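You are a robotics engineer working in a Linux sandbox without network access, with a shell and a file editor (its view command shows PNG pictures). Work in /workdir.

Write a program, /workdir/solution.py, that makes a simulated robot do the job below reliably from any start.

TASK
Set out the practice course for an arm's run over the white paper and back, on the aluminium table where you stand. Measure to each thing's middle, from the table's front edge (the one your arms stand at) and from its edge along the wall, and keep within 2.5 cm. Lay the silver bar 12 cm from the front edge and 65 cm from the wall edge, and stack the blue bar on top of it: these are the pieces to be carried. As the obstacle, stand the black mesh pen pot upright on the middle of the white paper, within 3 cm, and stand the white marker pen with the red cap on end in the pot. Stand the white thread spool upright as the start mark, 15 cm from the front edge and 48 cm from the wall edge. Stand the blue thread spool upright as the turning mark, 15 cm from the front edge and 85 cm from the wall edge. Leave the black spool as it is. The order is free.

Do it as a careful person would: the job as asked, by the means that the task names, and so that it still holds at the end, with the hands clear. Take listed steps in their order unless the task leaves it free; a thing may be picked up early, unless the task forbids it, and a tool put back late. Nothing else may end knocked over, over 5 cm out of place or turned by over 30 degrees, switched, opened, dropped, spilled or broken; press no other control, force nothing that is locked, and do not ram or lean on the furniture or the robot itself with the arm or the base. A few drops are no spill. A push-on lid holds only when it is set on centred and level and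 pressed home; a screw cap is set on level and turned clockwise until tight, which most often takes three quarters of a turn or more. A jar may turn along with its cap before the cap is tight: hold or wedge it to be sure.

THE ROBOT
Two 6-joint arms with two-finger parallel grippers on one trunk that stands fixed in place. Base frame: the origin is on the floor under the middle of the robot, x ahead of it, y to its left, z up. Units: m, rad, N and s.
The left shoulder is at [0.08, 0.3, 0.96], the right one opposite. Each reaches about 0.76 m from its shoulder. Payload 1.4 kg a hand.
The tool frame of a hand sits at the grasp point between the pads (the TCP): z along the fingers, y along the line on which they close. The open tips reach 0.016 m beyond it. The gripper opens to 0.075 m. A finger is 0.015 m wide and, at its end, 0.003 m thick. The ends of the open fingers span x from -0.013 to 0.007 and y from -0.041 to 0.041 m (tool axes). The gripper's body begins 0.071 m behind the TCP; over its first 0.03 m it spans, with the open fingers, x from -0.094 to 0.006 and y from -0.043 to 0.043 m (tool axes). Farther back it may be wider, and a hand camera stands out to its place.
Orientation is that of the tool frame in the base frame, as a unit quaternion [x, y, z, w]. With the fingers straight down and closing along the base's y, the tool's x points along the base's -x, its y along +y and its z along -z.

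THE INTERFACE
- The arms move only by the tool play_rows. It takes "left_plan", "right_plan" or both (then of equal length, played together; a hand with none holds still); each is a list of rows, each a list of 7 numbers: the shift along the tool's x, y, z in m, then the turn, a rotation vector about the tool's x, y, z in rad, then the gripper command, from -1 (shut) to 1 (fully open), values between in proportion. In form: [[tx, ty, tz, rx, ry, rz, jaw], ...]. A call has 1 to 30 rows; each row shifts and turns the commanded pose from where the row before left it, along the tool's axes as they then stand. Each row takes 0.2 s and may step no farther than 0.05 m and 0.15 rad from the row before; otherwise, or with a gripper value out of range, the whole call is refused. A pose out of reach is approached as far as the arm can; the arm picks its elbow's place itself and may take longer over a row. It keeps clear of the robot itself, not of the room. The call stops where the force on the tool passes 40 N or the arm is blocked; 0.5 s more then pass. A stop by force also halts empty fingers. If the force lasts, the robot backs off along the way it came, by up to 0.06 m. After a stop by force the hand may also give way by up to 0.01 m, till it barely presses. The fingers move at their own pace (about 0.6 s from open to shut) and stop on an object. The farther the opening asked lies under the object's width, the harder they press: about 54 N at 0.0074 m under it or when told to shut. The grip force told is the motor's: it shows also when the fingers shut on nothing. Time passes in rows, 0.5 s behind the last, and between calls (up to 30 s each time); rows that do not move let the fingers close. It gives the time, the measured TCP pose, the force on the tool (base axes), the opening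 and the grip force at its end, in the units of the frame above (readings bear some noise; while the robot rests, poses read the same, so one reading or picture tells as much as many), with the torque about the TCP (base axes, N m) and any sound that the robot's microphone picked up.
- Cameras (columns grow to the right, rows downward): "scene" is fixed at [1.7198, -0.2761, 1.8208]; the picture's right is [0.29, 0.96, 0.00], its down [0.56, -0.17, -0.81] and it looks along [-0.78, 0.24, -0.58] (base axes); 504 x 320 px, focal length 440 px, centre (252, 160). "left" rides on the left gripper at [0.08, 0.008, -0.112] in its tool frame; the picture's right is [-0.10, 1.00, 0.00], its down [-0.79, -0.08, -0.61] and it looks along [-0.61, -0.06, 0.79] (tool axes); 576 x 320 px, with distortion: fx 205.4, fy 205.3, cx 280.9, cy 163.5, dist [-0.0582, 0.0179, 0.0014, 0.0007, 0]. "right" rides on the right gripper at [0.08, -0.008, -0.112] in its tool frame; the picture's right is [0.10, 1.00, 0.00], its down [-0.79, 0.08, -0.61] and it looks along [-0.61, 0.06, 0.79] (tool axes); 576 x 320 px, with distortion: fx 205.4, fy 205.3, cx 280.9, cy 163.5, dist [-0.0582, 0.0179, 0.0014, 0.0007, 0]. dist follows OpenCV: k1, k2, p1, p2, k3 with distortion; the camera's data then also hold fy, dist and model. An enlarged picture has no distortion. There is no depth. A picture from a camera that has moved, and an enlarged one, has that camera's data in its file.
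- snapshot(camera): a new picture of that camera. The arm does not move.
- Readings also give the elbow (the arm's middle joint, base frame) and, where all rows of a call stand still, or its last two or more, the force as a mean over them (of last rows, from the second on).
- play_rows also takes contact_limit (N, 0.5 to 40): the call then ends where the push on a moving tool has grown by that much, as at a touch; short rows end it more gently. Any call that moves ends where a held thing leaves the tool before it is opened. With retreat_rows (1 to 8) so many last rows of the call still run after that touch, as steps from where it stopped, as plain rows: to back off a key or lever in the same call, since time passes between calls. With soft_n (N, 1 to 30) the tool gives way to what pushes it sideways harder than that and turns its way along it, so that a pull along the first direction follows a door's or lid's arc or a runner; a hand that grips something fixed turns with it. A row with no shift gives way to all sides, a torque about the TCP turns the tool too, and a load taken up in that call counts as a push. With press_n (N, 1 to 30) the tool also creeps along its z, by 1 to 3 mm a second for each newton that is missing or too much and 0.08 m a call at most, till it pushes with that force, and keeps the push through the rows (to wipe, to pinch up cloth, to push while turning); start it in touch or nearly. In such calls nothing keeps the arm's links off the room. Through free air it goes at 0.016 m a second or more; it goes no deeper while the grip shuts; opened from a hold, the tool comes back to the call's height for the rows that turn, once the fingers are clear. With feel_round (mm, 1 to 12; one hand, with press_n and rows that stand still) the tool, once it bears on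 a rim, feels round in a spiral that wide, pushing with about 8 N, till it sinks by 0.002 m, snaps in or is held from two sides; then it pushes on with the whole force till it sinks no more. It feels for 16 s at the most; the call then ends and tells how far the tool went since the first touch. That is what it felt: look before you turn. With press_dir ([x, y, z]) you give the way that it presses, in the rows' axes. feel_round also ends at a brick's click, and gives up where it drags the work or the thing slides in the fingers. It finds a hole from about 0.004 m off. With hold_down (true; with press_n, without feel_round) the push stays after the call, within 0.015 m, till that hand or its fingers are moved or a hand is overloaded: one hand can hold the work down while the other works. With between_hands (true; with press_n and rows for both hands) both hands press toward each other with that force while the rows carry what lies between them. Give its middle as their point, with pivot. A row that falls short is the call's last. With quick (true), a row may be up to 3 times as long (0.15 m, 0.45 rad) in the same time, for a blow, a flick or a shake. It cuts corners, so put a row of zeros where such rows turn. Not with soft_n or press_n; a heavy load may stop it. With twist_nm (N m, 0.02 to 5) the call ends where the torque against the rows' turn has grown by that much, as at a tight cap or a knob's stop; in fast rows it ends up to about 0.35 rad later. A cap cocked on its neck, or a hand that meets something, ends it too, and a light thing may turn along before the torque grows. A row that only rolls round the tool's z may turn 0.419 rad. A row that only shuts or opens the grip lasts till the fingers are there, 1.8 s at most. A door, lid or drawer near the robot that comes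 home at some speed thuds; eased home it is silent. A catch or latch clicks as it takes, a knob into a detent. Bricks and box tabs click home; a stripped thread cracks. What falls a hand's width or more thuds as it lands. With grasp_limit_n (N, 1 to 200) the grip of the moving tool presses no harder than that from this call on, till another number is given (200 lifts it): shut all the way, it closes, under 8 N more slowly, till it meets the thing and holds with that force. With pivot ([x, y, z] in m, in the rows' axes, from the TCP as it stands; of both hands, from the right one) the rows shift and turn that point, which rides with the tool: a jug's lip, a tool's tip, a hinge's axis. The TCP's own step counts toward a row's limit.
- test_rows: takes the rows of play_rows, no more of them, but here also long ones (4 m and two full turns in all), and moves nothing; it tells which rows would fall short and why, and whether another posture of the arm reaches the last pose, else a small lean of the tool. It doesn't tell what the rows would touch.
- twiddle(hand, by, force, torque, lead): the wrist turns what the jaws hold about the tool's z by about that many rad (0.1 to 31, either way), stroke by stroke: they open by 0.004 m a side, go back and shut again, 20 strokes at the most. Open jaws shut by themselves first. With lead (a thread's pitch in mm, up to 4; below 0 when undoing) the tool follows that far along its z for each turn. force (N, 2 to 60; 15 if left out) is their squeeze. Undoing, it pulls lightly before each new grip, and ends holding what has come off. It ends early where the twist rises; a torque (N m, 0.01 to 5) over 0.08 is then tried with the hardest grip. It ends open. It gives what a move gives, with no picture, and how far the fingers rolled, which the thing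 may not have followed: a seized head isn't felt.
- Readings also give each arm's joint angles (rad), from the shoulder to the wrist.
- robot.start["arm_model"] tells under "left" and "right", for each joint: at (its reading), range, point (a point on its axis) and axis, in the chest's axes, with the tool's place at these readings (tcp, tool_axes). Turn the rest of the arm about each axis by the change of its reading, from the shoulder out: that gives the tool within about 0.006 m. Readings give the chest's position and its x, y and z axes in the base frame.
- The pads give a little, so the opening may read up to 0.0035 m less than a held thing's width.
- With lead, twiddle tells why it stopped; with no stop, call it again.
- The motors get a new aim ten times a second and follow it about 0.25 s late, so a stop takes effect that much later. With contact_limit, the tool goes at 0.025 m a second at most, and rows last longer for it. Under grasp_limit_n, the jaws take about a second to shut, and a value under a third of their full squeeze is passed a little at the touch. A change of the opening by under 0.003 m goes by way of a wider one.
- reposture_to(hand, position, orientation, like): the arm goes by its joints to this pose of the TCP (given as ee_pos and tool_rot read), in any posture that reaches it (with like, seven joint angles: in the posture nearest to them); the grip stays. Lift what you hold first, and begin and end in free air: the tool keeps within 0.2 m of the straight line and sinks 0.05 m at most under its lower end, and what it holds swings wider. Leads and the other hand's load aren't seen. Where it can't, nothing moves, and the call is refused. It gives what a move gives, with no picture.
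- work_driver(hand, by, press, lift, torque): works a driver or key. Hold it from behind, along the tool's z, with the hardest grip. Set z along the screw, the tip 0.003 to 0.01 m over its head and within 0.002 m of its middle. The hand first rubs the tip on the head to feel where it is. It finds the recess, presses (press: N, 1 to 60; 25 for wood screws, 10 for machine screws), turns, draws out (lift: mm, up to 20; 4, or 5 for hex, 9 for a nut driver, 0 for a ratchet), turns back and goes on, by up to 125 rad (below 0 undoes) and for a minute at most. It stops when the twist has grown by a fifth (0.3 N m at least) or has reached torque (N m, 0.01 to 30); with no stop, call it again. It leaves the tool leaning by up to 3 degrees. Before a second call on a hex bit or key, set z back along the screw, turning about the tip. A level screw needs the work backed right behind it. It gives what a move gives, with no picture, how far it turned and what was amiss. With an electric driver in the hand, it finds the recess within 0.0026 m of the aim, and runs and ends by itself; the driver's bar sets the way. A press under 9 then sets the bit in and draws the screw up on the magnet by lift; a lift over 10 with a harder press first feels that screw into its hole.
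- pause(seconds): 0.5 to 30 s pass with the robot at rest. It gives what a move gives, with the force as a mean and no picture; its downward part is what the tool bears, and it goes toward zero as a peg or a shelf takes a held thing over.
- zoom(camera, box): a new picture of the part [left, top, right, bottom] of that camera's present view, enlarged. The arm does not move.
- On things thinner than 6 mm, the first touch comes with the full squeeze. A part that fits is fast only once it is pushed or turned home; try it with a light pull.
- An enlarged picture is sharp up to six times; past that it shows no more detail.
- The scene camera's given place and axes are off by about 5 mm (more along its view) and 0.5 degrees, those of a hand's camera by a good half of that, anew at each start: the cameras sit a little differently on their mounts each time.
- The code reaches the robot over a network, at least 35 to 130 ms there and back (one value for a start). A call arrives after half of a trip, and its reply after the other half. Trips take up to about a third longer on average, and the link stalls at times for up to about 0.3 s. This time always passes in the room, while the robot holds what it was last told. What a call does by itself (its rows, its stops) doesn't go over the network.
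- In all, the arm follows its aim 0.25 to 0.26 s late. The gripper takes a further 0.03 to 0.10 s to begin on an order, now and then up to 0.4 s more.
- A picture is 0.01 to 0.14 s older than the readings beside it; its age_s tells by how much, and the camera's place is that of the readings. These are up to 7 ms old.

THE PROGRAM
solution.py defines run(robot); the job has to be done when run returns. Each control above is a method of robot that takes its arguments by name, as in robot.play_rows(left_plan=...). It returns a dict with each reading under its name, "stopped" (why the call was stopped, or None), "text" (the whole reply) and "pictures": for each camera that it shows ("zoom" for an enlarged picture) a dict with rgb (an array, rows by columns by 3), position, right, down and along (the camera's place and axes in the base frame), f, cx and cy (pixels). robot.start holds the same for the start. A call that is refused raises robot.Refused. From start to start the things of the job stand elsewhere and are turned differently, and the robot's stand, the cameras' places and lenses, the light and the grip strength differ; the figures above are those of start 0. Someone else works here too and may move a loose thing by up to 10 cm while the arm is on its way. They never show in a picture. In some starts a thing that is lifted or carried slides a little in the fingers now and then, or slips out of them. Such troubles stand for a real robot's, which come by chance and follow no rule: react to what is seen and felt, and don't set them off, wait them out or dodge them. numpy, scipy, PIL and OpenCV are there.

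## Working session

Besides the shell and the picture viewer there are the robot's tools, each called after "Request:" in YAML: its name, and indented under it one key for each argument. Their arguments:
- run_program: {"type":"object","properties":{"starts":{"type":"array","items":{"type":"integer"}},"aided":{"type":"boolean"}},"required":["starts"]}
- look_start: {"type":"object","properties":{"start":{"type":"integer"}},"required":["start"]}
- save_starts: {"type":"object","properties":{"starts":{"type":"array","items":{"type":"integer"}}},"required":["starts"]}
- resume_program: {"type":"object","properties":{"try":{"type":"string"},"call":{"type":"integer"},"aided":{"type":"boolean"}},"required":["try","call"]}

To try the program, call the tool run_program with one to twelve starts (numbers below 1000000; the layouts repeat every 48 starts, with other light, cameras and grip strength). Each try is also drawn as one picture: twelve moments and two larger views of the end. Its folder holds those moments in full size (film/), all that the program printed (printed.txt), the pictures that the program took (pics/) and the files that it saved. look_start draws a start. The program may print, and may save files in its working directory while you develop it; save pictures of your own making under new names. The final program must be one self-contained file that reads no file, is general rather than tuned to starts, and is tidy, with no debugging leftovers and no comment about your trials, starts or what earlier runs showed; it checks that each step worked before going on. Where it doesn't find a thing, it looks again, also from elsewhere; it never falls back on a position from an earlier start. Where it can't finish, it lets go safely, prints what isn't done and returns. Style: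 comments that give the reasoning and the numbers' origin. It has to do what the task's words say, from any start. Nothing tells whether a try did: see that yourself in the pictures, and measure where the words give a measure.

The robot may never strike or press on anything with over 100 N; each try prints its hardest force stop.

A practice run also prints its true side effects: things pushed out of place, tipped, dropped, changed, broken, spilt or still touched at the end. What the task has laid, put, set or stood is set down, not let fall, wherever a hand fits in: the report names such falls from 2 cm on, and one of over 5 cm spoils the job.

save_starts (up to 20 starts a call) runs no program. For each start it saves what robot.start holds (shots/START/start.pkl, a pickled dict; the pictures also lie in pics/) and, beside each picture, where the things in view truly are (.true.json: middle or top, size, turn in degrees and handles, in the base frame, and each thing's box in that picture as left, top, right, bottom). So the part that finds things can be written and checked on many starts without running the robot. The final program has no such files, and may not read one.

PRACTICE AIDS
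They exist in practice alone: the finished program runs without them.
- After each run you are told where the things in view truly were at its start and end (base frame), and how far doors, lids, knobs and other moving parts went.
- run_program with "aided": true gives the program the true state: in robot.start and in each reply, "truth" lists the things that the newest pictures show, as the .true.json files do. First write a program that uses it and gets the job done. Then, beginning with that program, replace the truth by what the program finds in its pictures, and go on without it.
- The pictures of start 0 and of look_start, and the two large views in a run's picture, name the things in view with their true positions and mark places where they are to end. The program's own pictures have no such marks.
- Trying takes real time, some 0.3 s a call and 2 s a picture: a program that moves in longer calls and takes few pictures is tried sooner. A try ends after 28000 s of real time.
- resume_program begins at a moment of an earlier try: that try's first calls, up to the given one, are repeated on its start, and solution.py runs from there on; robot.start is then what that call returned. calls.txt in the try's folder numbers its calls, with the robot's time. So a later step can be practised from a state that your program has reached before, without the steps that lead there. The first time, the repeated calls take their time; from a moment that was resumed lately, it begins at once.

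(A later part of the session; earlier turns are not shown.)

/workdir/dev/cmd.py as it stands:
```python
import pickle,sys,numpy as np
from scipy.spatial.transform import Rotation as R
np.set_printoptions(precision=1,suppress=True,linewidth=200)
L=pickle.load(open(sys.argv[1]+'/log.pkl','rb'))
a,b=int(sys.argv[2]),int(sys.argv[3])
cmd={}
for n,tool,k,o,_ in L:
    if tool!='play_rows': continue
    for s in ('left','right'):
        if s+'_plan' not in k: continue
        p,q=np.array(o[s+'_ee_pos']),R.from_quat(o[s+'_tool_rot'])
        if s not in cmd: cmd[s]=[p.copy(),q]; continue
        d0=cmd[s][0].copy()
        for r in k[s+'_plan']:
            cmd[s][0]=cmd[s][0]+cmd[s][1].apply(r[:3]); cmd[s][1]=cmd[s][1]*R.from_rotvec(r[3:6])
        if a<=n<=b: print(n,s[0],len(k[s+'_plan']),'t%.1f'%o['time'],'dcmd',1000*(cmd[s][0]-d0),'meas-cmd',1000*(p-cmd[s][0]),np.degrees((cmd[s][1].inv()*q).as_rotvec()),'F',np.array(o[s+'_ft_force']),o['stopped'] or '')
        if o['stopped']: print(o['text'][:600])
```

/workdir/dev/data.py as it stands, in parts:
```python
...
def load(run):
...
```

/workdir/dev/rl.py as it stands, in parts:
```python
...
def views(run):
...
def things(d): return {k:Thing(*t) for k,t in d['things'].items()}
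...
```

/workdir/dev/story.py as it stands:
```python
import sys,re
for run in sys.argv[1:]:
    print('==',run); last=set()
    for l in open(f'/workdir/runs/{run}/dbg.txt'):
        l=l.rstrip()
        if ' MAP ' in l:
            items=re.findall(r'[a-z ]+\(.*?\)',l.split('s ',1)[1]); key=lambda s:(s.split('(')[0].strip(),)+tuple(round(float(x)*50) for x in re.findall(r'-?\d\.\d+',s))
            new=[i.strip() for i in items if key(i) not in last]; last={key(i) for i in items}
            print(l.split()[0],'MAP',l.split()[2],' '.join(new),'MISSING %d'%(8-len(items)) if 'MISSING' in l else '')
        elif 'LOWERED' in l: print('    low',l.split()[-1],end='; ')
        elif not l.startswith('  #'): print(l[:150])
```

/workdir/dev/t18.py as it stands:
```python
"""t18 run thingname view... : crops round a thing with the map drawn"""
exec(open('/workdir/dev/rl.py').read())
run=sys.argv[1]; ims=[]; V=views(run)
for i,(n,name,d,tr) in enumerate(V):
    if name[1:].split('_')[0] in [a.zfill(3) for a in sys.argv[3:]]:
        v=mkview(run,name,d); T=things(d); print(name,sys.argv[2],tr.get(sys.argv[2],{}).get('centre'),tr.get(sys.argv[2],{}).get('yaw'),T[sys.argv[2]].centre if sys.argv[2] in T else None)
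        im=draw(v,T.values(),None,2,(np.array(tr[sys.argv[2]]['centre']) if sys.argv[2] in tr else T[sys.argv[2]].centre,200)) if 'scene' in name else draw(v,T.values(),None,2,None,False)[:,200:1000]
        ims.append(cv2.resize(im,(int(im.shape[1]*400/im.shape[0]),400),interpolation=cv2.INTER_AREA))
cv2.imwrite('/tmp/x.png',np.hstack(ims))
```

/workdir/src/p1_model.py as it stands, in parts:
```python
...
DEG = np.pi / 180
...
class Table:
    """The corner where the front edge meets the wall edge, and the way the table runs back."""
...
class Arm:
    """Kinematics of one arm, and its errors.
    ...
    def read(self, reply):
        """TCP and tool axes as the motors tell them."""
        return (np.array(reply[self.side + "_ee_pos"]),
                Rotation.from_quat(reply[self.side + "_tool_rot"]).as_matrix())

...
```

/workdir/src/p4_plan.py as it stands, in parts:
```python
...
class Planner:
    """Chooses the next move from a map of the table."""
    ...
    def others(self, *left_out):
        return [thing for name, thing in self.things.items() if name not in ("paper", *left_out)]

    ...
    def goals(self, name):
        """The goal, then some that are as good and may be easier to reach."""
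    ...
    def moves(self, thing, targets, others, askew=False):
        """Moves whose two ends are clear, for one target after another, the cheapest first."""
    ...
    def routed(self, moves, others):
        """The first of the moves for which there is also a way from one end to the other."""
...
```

View /tmp/x.png

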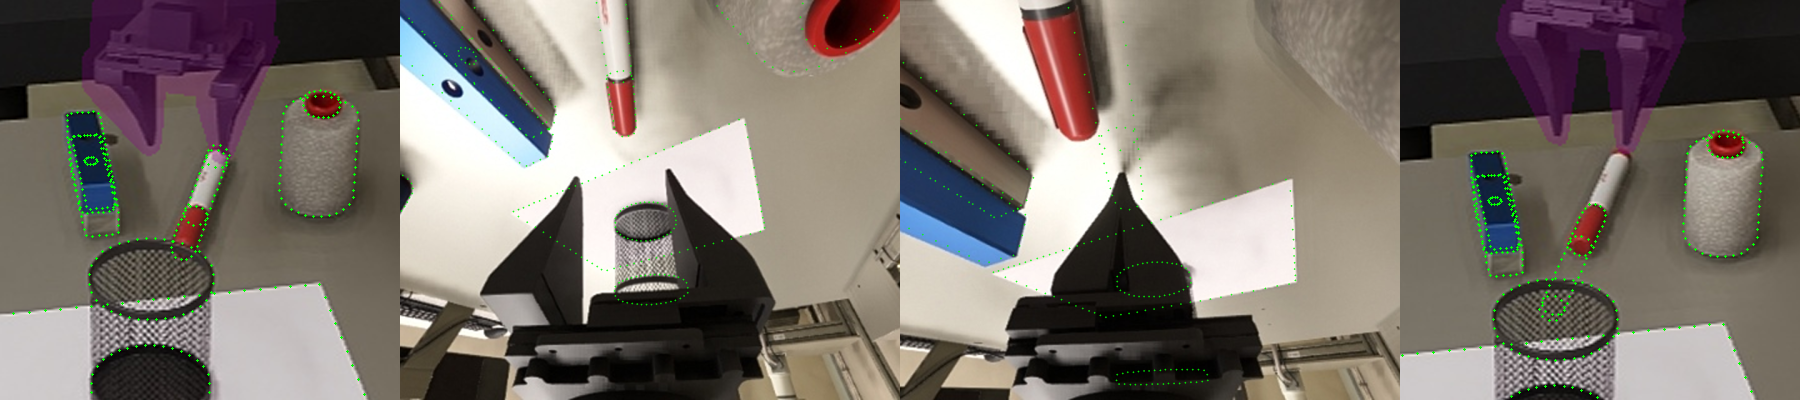

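```bash
cd /workdir/dev && cat > t19.py <<'E'
"""planner at a logged state"""
exec(open('/workdir/dev/rl.py').read())
import time
MODEL=pickle.load(open('/workdir/shots/0/start.pkl','rb'))['arm_model']
def state(run,n):
    d=[x for x in views(run) if x[0]>n][0][2]
    arms=[Arm(s,MODEL[s]) for s in('left','right')]
    for a in arms: a.offsets,a.shift,a.mount=d['arms'][a.side]
    return Planner(arms,Table(*d['table']),things(d))
if __name__=='__main__':
    P=state('012_start2',432); t=P.things['marker']; print([ (a.offsets/DEG,a.shift) for a in P.arms])
    for ign in ([],['white spool'],['blue bar','silver bar'],['white spool','blue bar','silver bar']):
        o=P.others('marker',*ign); ms=list(P.moves(t,P.goals('marker'),o)); print(ign,len(ms),[(np.degrees(m.grasp[3:]).round(),np.degrees(m.place[3:]).round()) for m in ms[:2]],P.routed(iter(ms),o) is not None)
    print(P.goals('marker')[0].centre,P.things['paper'].centre)
E
python3 t19.py; cd ..; python3 dev/story.py 012_start17 | head -12; awk '/ MOVE /{n++} n==5' runs/012_start17/dbg.txt | head -12 | cut -c1-200; grep -n "stopped\|force" runs/012_start17/dbg.txt | cut -c1-220
```

```text
[(array([-0.184, -0.276, -0.239, -1.371, -0.615, -0.103]), array([-0.007,  0.002, -0.002])), (array([ 0.016,  0.021,  0.155,  1.992, -0.113,  1.371]), array([ 0.008, -0.003, -0.003]))]
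[] 0 [] False
['white spool'] 0 [] False
['blue bar', 'silver bar'] 9 [(array([-46.,  10.]), array([-17.,  90.])), (array([-46.,  10.]), array([-2., 90.]))] True
['white spool', 'blue bar', 'silver bar'] 9 [(array([-46.,  15.]), array([-17.,  95.])), (array([-46.,  15.]), array([-2., 95.]))] True
[0.712 0.099 0.92 ] [0.708 0.103 0.85 ]
== 012_start17
#33 MAP 16s paper(0.358,0.648) black s(0.289,0.254) blue sp(0.150,1.011) blue ba(0.299,0.454,60) marker(0.129,0.634,41) white s(0.105,0.836) pot(0.276,0.947) silver (0.356,0.660,-178) 
#33 MOVE 0s left marker(0.129,0.634,41) -> marker(0.150,0.570,-22) tilt 20/20 way 1 h3
    low -3.1; #85 MAP 0s blue sp(0.149,1.010) marker(0.152,0.572,-23) 
#85 MOVE 0s left silver (0.357,0.660,-178) -> silver (0.120,0.650,0) tilt 55/55 way 1 h3
    low 1.7; #132 MAP 0s blue sp(0.150,1.010) silver (0.128,0.653,-180) 
#132 MOVE 0s left blue ba(0.300,0.454,60) -> blue ba(0.128,0.653,-180,top) tilt 55/55 way 2 h6
Looking again: no longer where it was: blue bar
#151 MAP 0s blue sp(0.149,1.010) 
#151 MOVE 0s left blue ba(0.300,0.454,60) -> blue ba(0.128,0.653,-180,top) tilt 55/55 way 2 h6
Looking again: the left arm stays 0.012 m off its aim
#188 MAP 0s  
#188 MOVE 0s left blue ba(0.297,0.453,62) -> blue ba(0.090,0.480,0) tilt 40/40 way 1 h3
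  #189 l go [0.544 0.278 1.032] y48 t40 err(ahead,side,up)[ 0.3 -1.   1.1] [ 0.1 -0.4] F[-5.   1.7 -3.4] w74.9 g0  
  #190 l go [0.624 0.243 0.942] y47 t40 err(ahead,side,up)[ 0.9  2.2 -0.5] [0.1 0.1] F[-10.8   2.9  -3.6] w74.9 g0  
  #197 aim corr [ 1.6 -1.5  0. ] -0.2
  #198 l go [0.637 0.253 0.899] y47 t40 err(ahead,side,up)[-2.1 -2.   6.6] [0.5 0.4] F[-2.1  0.1  0.4] w74.9 g0  
  #199 l go [0.637 0.253 0.899] y47 t40 err(ahead,side,up)[ -1.2   2.1 -10.1] [-0.2 -0.2] F[-3.1 -0.1 -2.3] w74.9 g0  
  #200 l go [0.637 0.253 0.899] y47 t40 err(ahead,side,up)[-0.2  1.9 -7.2] [-0.1 -0.4] F[-3.8 -0.2 -3.4] w74.9 g0  
  #201 l go [0.637 0.253 0.899] y47 t40 err(ahead,side,up)[ 0.8 -1.2  3.6] [-0.3 -0.1] F[-2.8  1.  -0.5] w74.9 g0  
  #202 l go [0.644 0.26  0.871] y47 t40 err(ahead,side,up)[ 0.3 -2.4 12.8] [0.3 0.8] F[-3.7  0.   0.1] w74.9 g0  
  #203 l go [0.644 0.26  0.871] y47 t40 err(ahead,side,up)[ 1.  -1.4 -0.9] [0.  0.2] F[ 8.5 -3.   1.4] w74.9 g0  
  #204 l fingers 0.000 -> w24.8 grip 49.6 z0.8673 F[-7.5  1.   0.2]
  #205 PEEK gripped off(ahead,side,up) [-3.3 -8.3  4.4] {'yaw': -45.0, 'tilt': 0, 'foot_top_z': [0.85, 0.875]}
111:  #173 l go [0.68  0.32  0.915] y60 t55 err(ahead,side,up)[ -3.9   7.9 -25.5] [ 0.  -1.5] F[ 4.9 -1.6 -1.6] w74.9 g0 stopped in row 1 (left hand): the force on the tool passed its limit a 
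272:  #409 l go [0.729 0.137 0.966] y-17 t60 err(ahead,side,up)[-4.8 -0.7 -1.1] [-0.2 -1.7] F[-5.1  1.6 -2.7] w6.2 g50 stopped in row 4 (left hand): the force on the tool changed by as much CL
276:  #413 l go [0.729 0.137 0.934] y-17 t60 err(ahead,side,up)[ 5.9  0.6 10.2] [0.1 2.5] F[ 1.4 -0.8 -0.9] w6.2 g50 stopped in row 4 (left hand): the force on the tool changed by as much CL
```

```bash
cd /workdir; sed -n 96,116p runs/012_start17/dbg.txt | cut -c1-200; python3 - <<'E'
import pickle
L=pickle.load(open('runs/012_start17/log.pkl','rb'))
for x in [x for x in L if x[1]=='play_rows' and 152<=x[0]<=174]: print(x[0],x[3]['left_joint angles'],(x[3]['stopped'] or '')[:300],[l[:130] for l in x[3]['text'].split('\n') if 'reach' in l])
E
cd dev; python3 t18.py 012_start17 "blue bar" 140 141 161 166
```

```text
  #152 l go [0.573 0.317 1.032] y59 t55 err(ahead,side,up)[0.2 0.6 3.4] [-0.2 -0.6] F[-6.3  3.3 -2.5] w74.9 g0  
  #153 l go [0.66  0.29  0.942] y60 t55 err(ahead,side,up)[ 2.  -3.3  9.9] [-0.   0.5] F[-7.6  2.4 -1.3] w74.9 g0  
  #154 l go [0.66  0.29  0.942] y60 t55 err(ahead,side,up)[  0.7   5.  -15. ] [0.6 0.1] F[ 4.6 -1.4 -0.2] w74.9 g0  
  #155 l go [0.66  0.29  0.942] y60 t55 err(ahead,side,up)[-0.5 -0.1 -8.1] [-0.1 -0.5] F[-4.3  1.7 -2.3] w74.9 g0  
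  #156 l go [0.66  0.29  0.942] y60 t55 err(ahead,side,up)[-0.4 -0.6  1. ] [-0.1 -0.3] F[10.4 -2.6  0.6] w74.9 g0  
  #163 aim corr [0. 0. 0.] 0.0
  #164 l go [0.67  0.308 0.902] y60 t55 err(ahead,side,up)[-2.6 -2.  -0.2] [0.1 0. ] F[12.7 -3.4  0.6] w74.9 g0  
  #165 l go [0.677 0.319 0.875] y60 t55 err(ahead,side,up)[-1.   0.4  3.9] [-0.1  0.3] F[ 8.1 -3.   0.2] w74.9 g0  
  #166 l go [0.677 0.319 0.875] y60 t55 err(ahead,side,up)[ 1.3 -3.5 15.3] [-0.1  0.7] F[ 3.7 -1.9  0.8] w74.9 g0  
  #167 l go [0.677 0.319 0.875] y60 t55 err(ahead,side,up)[ -0.4   3.  -11.4] [-0.1 -0.4] F[10.  -3.6  0.7] w74.8 g0  
  #168 l go [0.677 0.319 0.875] y60 t55 err(ahead,side,up)[ 1.5 -2.3 11.5] [-0.   0.1] F[-11.5   1.7  -1.5] w74.9 g0  
  #169 PEEK lowered off(ahead,side,up) [ -3.    5.6 -11.9] {'yaw': -30.0, 'tilt': 0, 'foot_top_z': [0.85, 0.875]}
  #170 l fingers 0.075 -> w74.9 grip 0.1 z0.8870 F[-9.1  2.2  0. ]
  #171 l go [0.68  0.32  0.915] y60 t55 err(ahead,side,up)[-1.3  2.8 -8.1] [-0.2 -0.4] F[-11.2   2.6  -2.4] w74.9 g0  
  #172 l go [0.68  0.32  0.915] y60 t55 err(ahead,side,up)[-1.2  2.5 -6.6] [ 0.  -0.5] F[-26.1   5.1  -6.3] w74.9 g0  
  #173 l go [0.68  0.32  0.915] y60 t55 err(ahead,side,up)[ -3.9   7.9 -25.5] [ 0.  -1.5] F[ 4.9 -1.6 -1.6] w74.9 g0 stopped in row 1 (left hand): the force on the tool passed its limit a 
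Looking again: the left arm stays 0.012 m off its aim
  #174 l go [0.704 0.319 0.965] y42 t54 err(ahead,side,up)[ 1.2 -3.8 37.9] [0.4 3.4] F[ 0.3 -0.8  1. ] w74.9 g0  
  #175 l go [0.704 0.319 0.965] y42 t54 err(ahead,side,up)[ -3.9   3.8 -27.7] [-0.5 -2.3] F[14.5 -2.8 -0.3] w74.9 g0  
  #176 l go [0.704 0.319 0.965] y42 t54 err(ahead,side,up)[ 3.  -2.1 27.3] [-0.3  2.3] F[-12.4   1.2  -3.3] w74.9 g0  
  #177 l go [0.704 0.319 0.965] y42 t54 err(ahead,side,up)[ -2.1   6.3 -27.7] [ 0.2 -2.3] F[-8.4  1.4 -2.5] w74.9 g0  
152 [0.173, 0.531, 0.0, 1.077, 0.962, 2.412, 0.981]  []
153 [0.197, 1.082, 0.0, 0.447, 1.059, 2.443, 1.03]  []
154 [0.199, 1.119, 0.0, 0.464, 1.084, 2.463, 1.037]  []
155 [0.199, 1.075, 0.0, 0.522, 1.028, 2.438, 1.033]  []
156 [0.199, 1.089, 0.0, 0.459, 1.07, 2.438, 1.031]  []
164 [0.168, 1.077, 0.0, 0.654, 0.848, 2.429, 0.99]  []
165 [0.141, 1.082, 0.0, 0.742, 0.721, 2.421, 0.942]  []
166 [0.14, 1.082, 0.0, 0.703, 0.737, 2.421, 0.942]  []
167 [0.138, 1.114, 0.0, 0.735, 0.724, 2.419, 0.941]  []
168 [0.136, 1.094, 0.0, 0.688, 0.754, 2.412, 0.949]  []
170 [0.136, 1.093, 0.0, 0.688, 0.754, 2.412, 0.949]  []
171 [0.138, 1.115, 0.0, 0.56, 0.881, 2.412, 0.946]  []
172 [0.138, 1.169, 0.0, 0.447, 0.96, 2.419, 0.949]  []
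173 [0.14, 1.189, 0.0, 0.469, 0.967, 2.419, 0.949] stopped in row 1 (left hand): the force on the tool passed its limit at 40 N (the readings are from after the stop); the commanded pose is now the measured one []
174 [0.099, 0.972, 0.0, 0.531, 0.726, 2.206, 0.59]  []
v140_scene blue bar [0.659, 0.295, 0.862] -30.0 [0.663 0.295 0.862]
v141_left blue bar [0.659, 0.295, 0.862] -30.0 [0.663 0.295 0.862]
```

View /tmp/x.png

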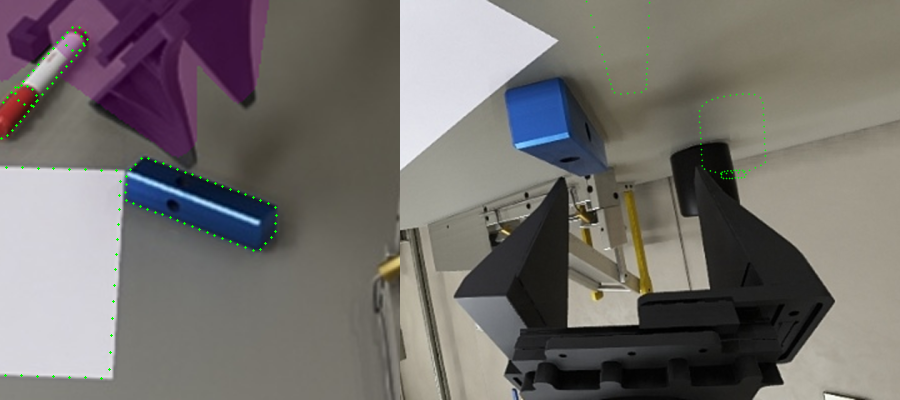

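```bash
cd /workdir/dev; sed -i 's/        if o\[.stopped.\]: print.*//' cmd.py; python3 cmd.py ../runs/012_start17 133 173; cat > /tmp/e.py <<'E'
exec(open('/workdir/dev/rl.py').read())
for n,name,d,tr in views('012_start17'):
    if n in(141,163,197,169):
        print(name,d['place']-d['given'][0],np.degrees(Rotation.from_matrix(d['axes']@d['given'][1].T).as_rotvec()))
print({k:(np.degrees(v[0]),v[1],v[2]) for k,v in d['arms'].items()})
E
python3 /tmp/e.py; sed -n 84,95p ../runs/012_start17/dbg.txt | cut -c1-150
```

```text
133 l 17 t164.3 dcmd [ 410.5 -171.6   13.7] meas-cmd [-6.6 -1.1  5.8] [-0.1  0.8  0.4] F [-6.7  2.6 -3.4] 
134 l 6 t166.1 dcmd [ 89.9 -26.2 -93.7] meas-cmd [-5.  -0.2 11.7] [ 0.5  0.6 -0.3] F [-10.5   3.1  -1.6] 
142 l 5 t168.6 dcmd [-33.3  -0.8  86.9] meas-cmd [-7.   2.  -8.7] [-2.   1.5  1.9] F [12.5 -4.4  3.7] 
143 l 2 t169.7 dcmd [ 0.7 -0.7 20.4] meas-cmd [-4.6 -1.2  7.1] [-0.4  0.6  0. ] F [-1.6  0.1  1. ] 
144 l 2 t170.7 dcmd [ -1.2   3.1 -15.9] meas-cmd [-4.7 -1.8  1. ] [-0.6  1.   0.8] F [ 4.7 -2.4  2.3] 
145 l 19 t175.0 dcmd [-467.   194.5  -15.8] meas-cmd [-5.4 -0.5 12.7] [-1.1  0.4  0.5] F [ 1.  -0.4 -0.6] 
152 l 17 t180.1 dcmd [ 411.2 -170.4   16.5] meas-cmd [-5.7 -0.4  6.7] [-0.1  0.9  0.5] F [-6.3  3.3 -2.5] 
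153 l 6 t181.8 dcmd [ 88.9 -26.  -92.9] meas-cmd [-3.9 -1.5 16. ] [ 0.8  0.4 -0.7] F [-7.6  2.4 -1.3] 
154 l 2 t183.0 dcmd [ -3.5  -0.1 -10.3] meas-cmd [-7.5  1.5  0. ] [-1.3  0.4  1.3] F [ 4.6 -1.4 -0.2] 
155 l 2 t184.3 dcmd [ 3.2 -3.  16.1] meas-cmd [-6.8  0.7 -8.3] [-1.3  0.9  1.5] F [-4.3  1.7 -2.3] 
156 l 2 t185.5 dcmd [-0.5  0.6  8.1] meas-cmd [-6.3  0.  -7.3] [-1.3  1.1  1.5] F [10.4 -2.6  0.6] 
164 l 4 t187.7 dcmd [ 13.6  18.9 -39.5] meas-cmd [-7.6 -3.3 -8. ] [-1.2  1.1  1.2] F [12.7 -3.4  0.6] 
165 l 8 t189.9 dcmd [  8.5  15.6 -25.6] meas-cmd [-9.5 -4.  -4.3] [-0.9  0.8  1.1] F [ 8.1 -3.   0.2] 
166 l 2 t191.0 dcmd [ 1.   0.7 -3.9] meas-cmd [-6.5 -4.6 11.4] [-0.1  0.1  0.1] F [ 3.7 -1.9  0.8] 
167 l 5 t192.6 dcmd [ -3.1   0.6 -15.8] meas-cmd [-8.9 -3.5 -0.4] [-0.7  0.5  1.2] F [10.  -3.6  0.7] 
168 l 4 t194.0 dcmd [ 2.1 -1.  11.9] meas-cmd [-6.3 -3.3 11.4] [-0.1  0.3  0.4] F [-11.5   1.7  -1.5] 
170 l 2 t195.0 dcmd [0. 0. 0.] meas-cmd [-6.3 -3.3 11.5] [-0.2  0.4  0.4] F [-9.1  2.2  0. ] 
171 l 4 t196.4 dcmd [-1.8  0.1 27.5] meas-cmd [-8.4 -3.1  3.3] [-0.2  0.8  0.7] F [-11.2   2.6  -2.4] 
172 l 2 t197.4 dcmd [ 2.3 -0.2  8.2] meas-cmd [-10.9  -2.8  -3.7] [-1.   1.3  1.7] F [-26.1   5.1  -6.3] 
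173 l 2 t198.1 dcmd [ 2.3 -0.2  7.2] meas-cmd [-18.5  -2.4 -30.7] [-3.3  2.9  4.8] F [ 4.9 -1.6 -1.6] stopped in row 1 (left hand): the force on the tool passed its limit at 40 N (the readings are from after the stop); the commanded pose is now the measured one
v141_left [ 0.006 -0.001 -0.006] [1.594 4.91  0.106]
v163_left [ 0.005 -0.001 -0.005] [1.63  4.899 0.09 ]
v169_left [ 0.003 -0.002 -0.006] [1.272 5.004 0.146]
v197_left [ 0.005  0.001 -0.002] [1.678 4.911 0.138]
{'left': (array([0.273, 0.306, 1.927, 3.148, 0.786, 0.23 ]), array([0.023, 0.002, 0.005]), array([ 0.003, -0.   ,  0.   ,  0.001,  0.   , -0.006])), 'right': (array([-0.072, -0.233,  1.101,  2.809,  0.489, -0.693]), array([0.018, 0.   , 0.002]), array([-0.003,  0.   , -0.001,  0.002,  0.   , -0.004]))}
  #126 l go [0.168 0.468 1.03 ] y57 t15 err(ahead,side,up)[1.4 0.7 3. ] [-0.   0.2] F[-0.1 -4.1 -4.5] w74.9 g0  
#132 MAP 0s paper(0.355,0.649) blue sp(0.150,1.010) blue ba(0.300,0.454,60) marker(0.152,0.572,-23) white s(0.103,0.837) pot(0.276,0.947) silver (0.12
#132 MOVE 0s left blue ba(0.300,0.454,60) -> blue ba(0.128,0.653,-180,top) tilt 55/55 way 2 h6
  #133 l go [0.573 0.317 1.033] y59 t55 err(ahead,side,up)[-0.6  1.6  3.6] [-0.2 -0.2] F[-6.7  2.6 -3.4] w74.9 g0  
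  #134 l go [0.66  0.29  0.942] y60 t55 err(ahead,side,up)[ 3.2 -2.   6.5] [-0.1  0.2] F[-10.5   3.1  -1.6] w74.9 g0  
Looking again: no longer where it was: blue bar
  #142 l go [0.631 0.292 1.033] y50 t55 err(ahead,side,up)[ -0.7   2.5 -19.1] [ 0.8 -0.9] F[12.5 -4.4  3.7] w74.9 g0  
  #143 l go [0.631 0.292 1.033] y50 t55 err(ahead,side,up)[-1.  -3.5 15.2] [-0.3  0.9] F[-1.6  0.1  1. ] w74.9 g0  
  #144 l go [0.631 0.292 1.033] y50 t55 err(ahead,side,up)[-0.5 -0.1 -5.9] [-0.3 -0.4] F[ 4.7 -2.4  2.3] w74.9 g0  
  #145 l go [0.168 0.468 1.03 ] y57 t15 err(ahead,side,up)[0.3 0.9 0. ] [0.  0.5] F[ 1.  -0.4 -0.6] w74.9 g0  
#151 MAP 0s paper(0.355,0.649) blue sp(0.149,1.010) blue ba(0.300,0.454,60) marker(0.152,0.572,-23) white s(0.103,0.837) pot(0.276,0.947) silver (0.12
#151 MOVE 0s left blue ba(0.300,0.454,60) -> blue ba(0.128,0.653,-180,top) tilt 55/55 way 2 h6
```

```bash
cd /workdir/dev; python3 t18.py 012_start17 "blue bar" 163 169 197; python3 - <<'E'
import pickle
L=pickle.load(open('../runs/012_start17/log.pkl','rb'))
for x in L:
    if x[0] in(134,135,140,141,156,163) and x[1]!='view': print(x[0],x[1],x[3].get('time'),x[3].get('left_ee_pos'),{c:(p['position'],p.get('age_s')) for c,p in x[4].items() if c!='zoom'})
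E
```

```text
v163_left blue bar [0.659, 0.295, 0.862] -30.0 [0.663 0.295 0.862]
v169_left blue bar [0.659, 0.295, 0.862] -30.0 [0.663 0.295 0.862]
v197_left blue bar [0.657, 0.296, 0.862] -28.0 [0.66  0.296 0.862]
134 play_rows 166.1 [0.6547, 0.2878, 0.9604] {}
135 zoom None None {}
140 zoom None None {}
141 snapshot None None {'left': (array([0.5785, 0.1722, 0.9556]), 0.121)}
156 play_rows 185.5 [0.6519, 0.2852, 0.9545] {}
163 snapshot None None {'left': (array([0.5747, 0.1697, 0.9465]), 0.106)}
```

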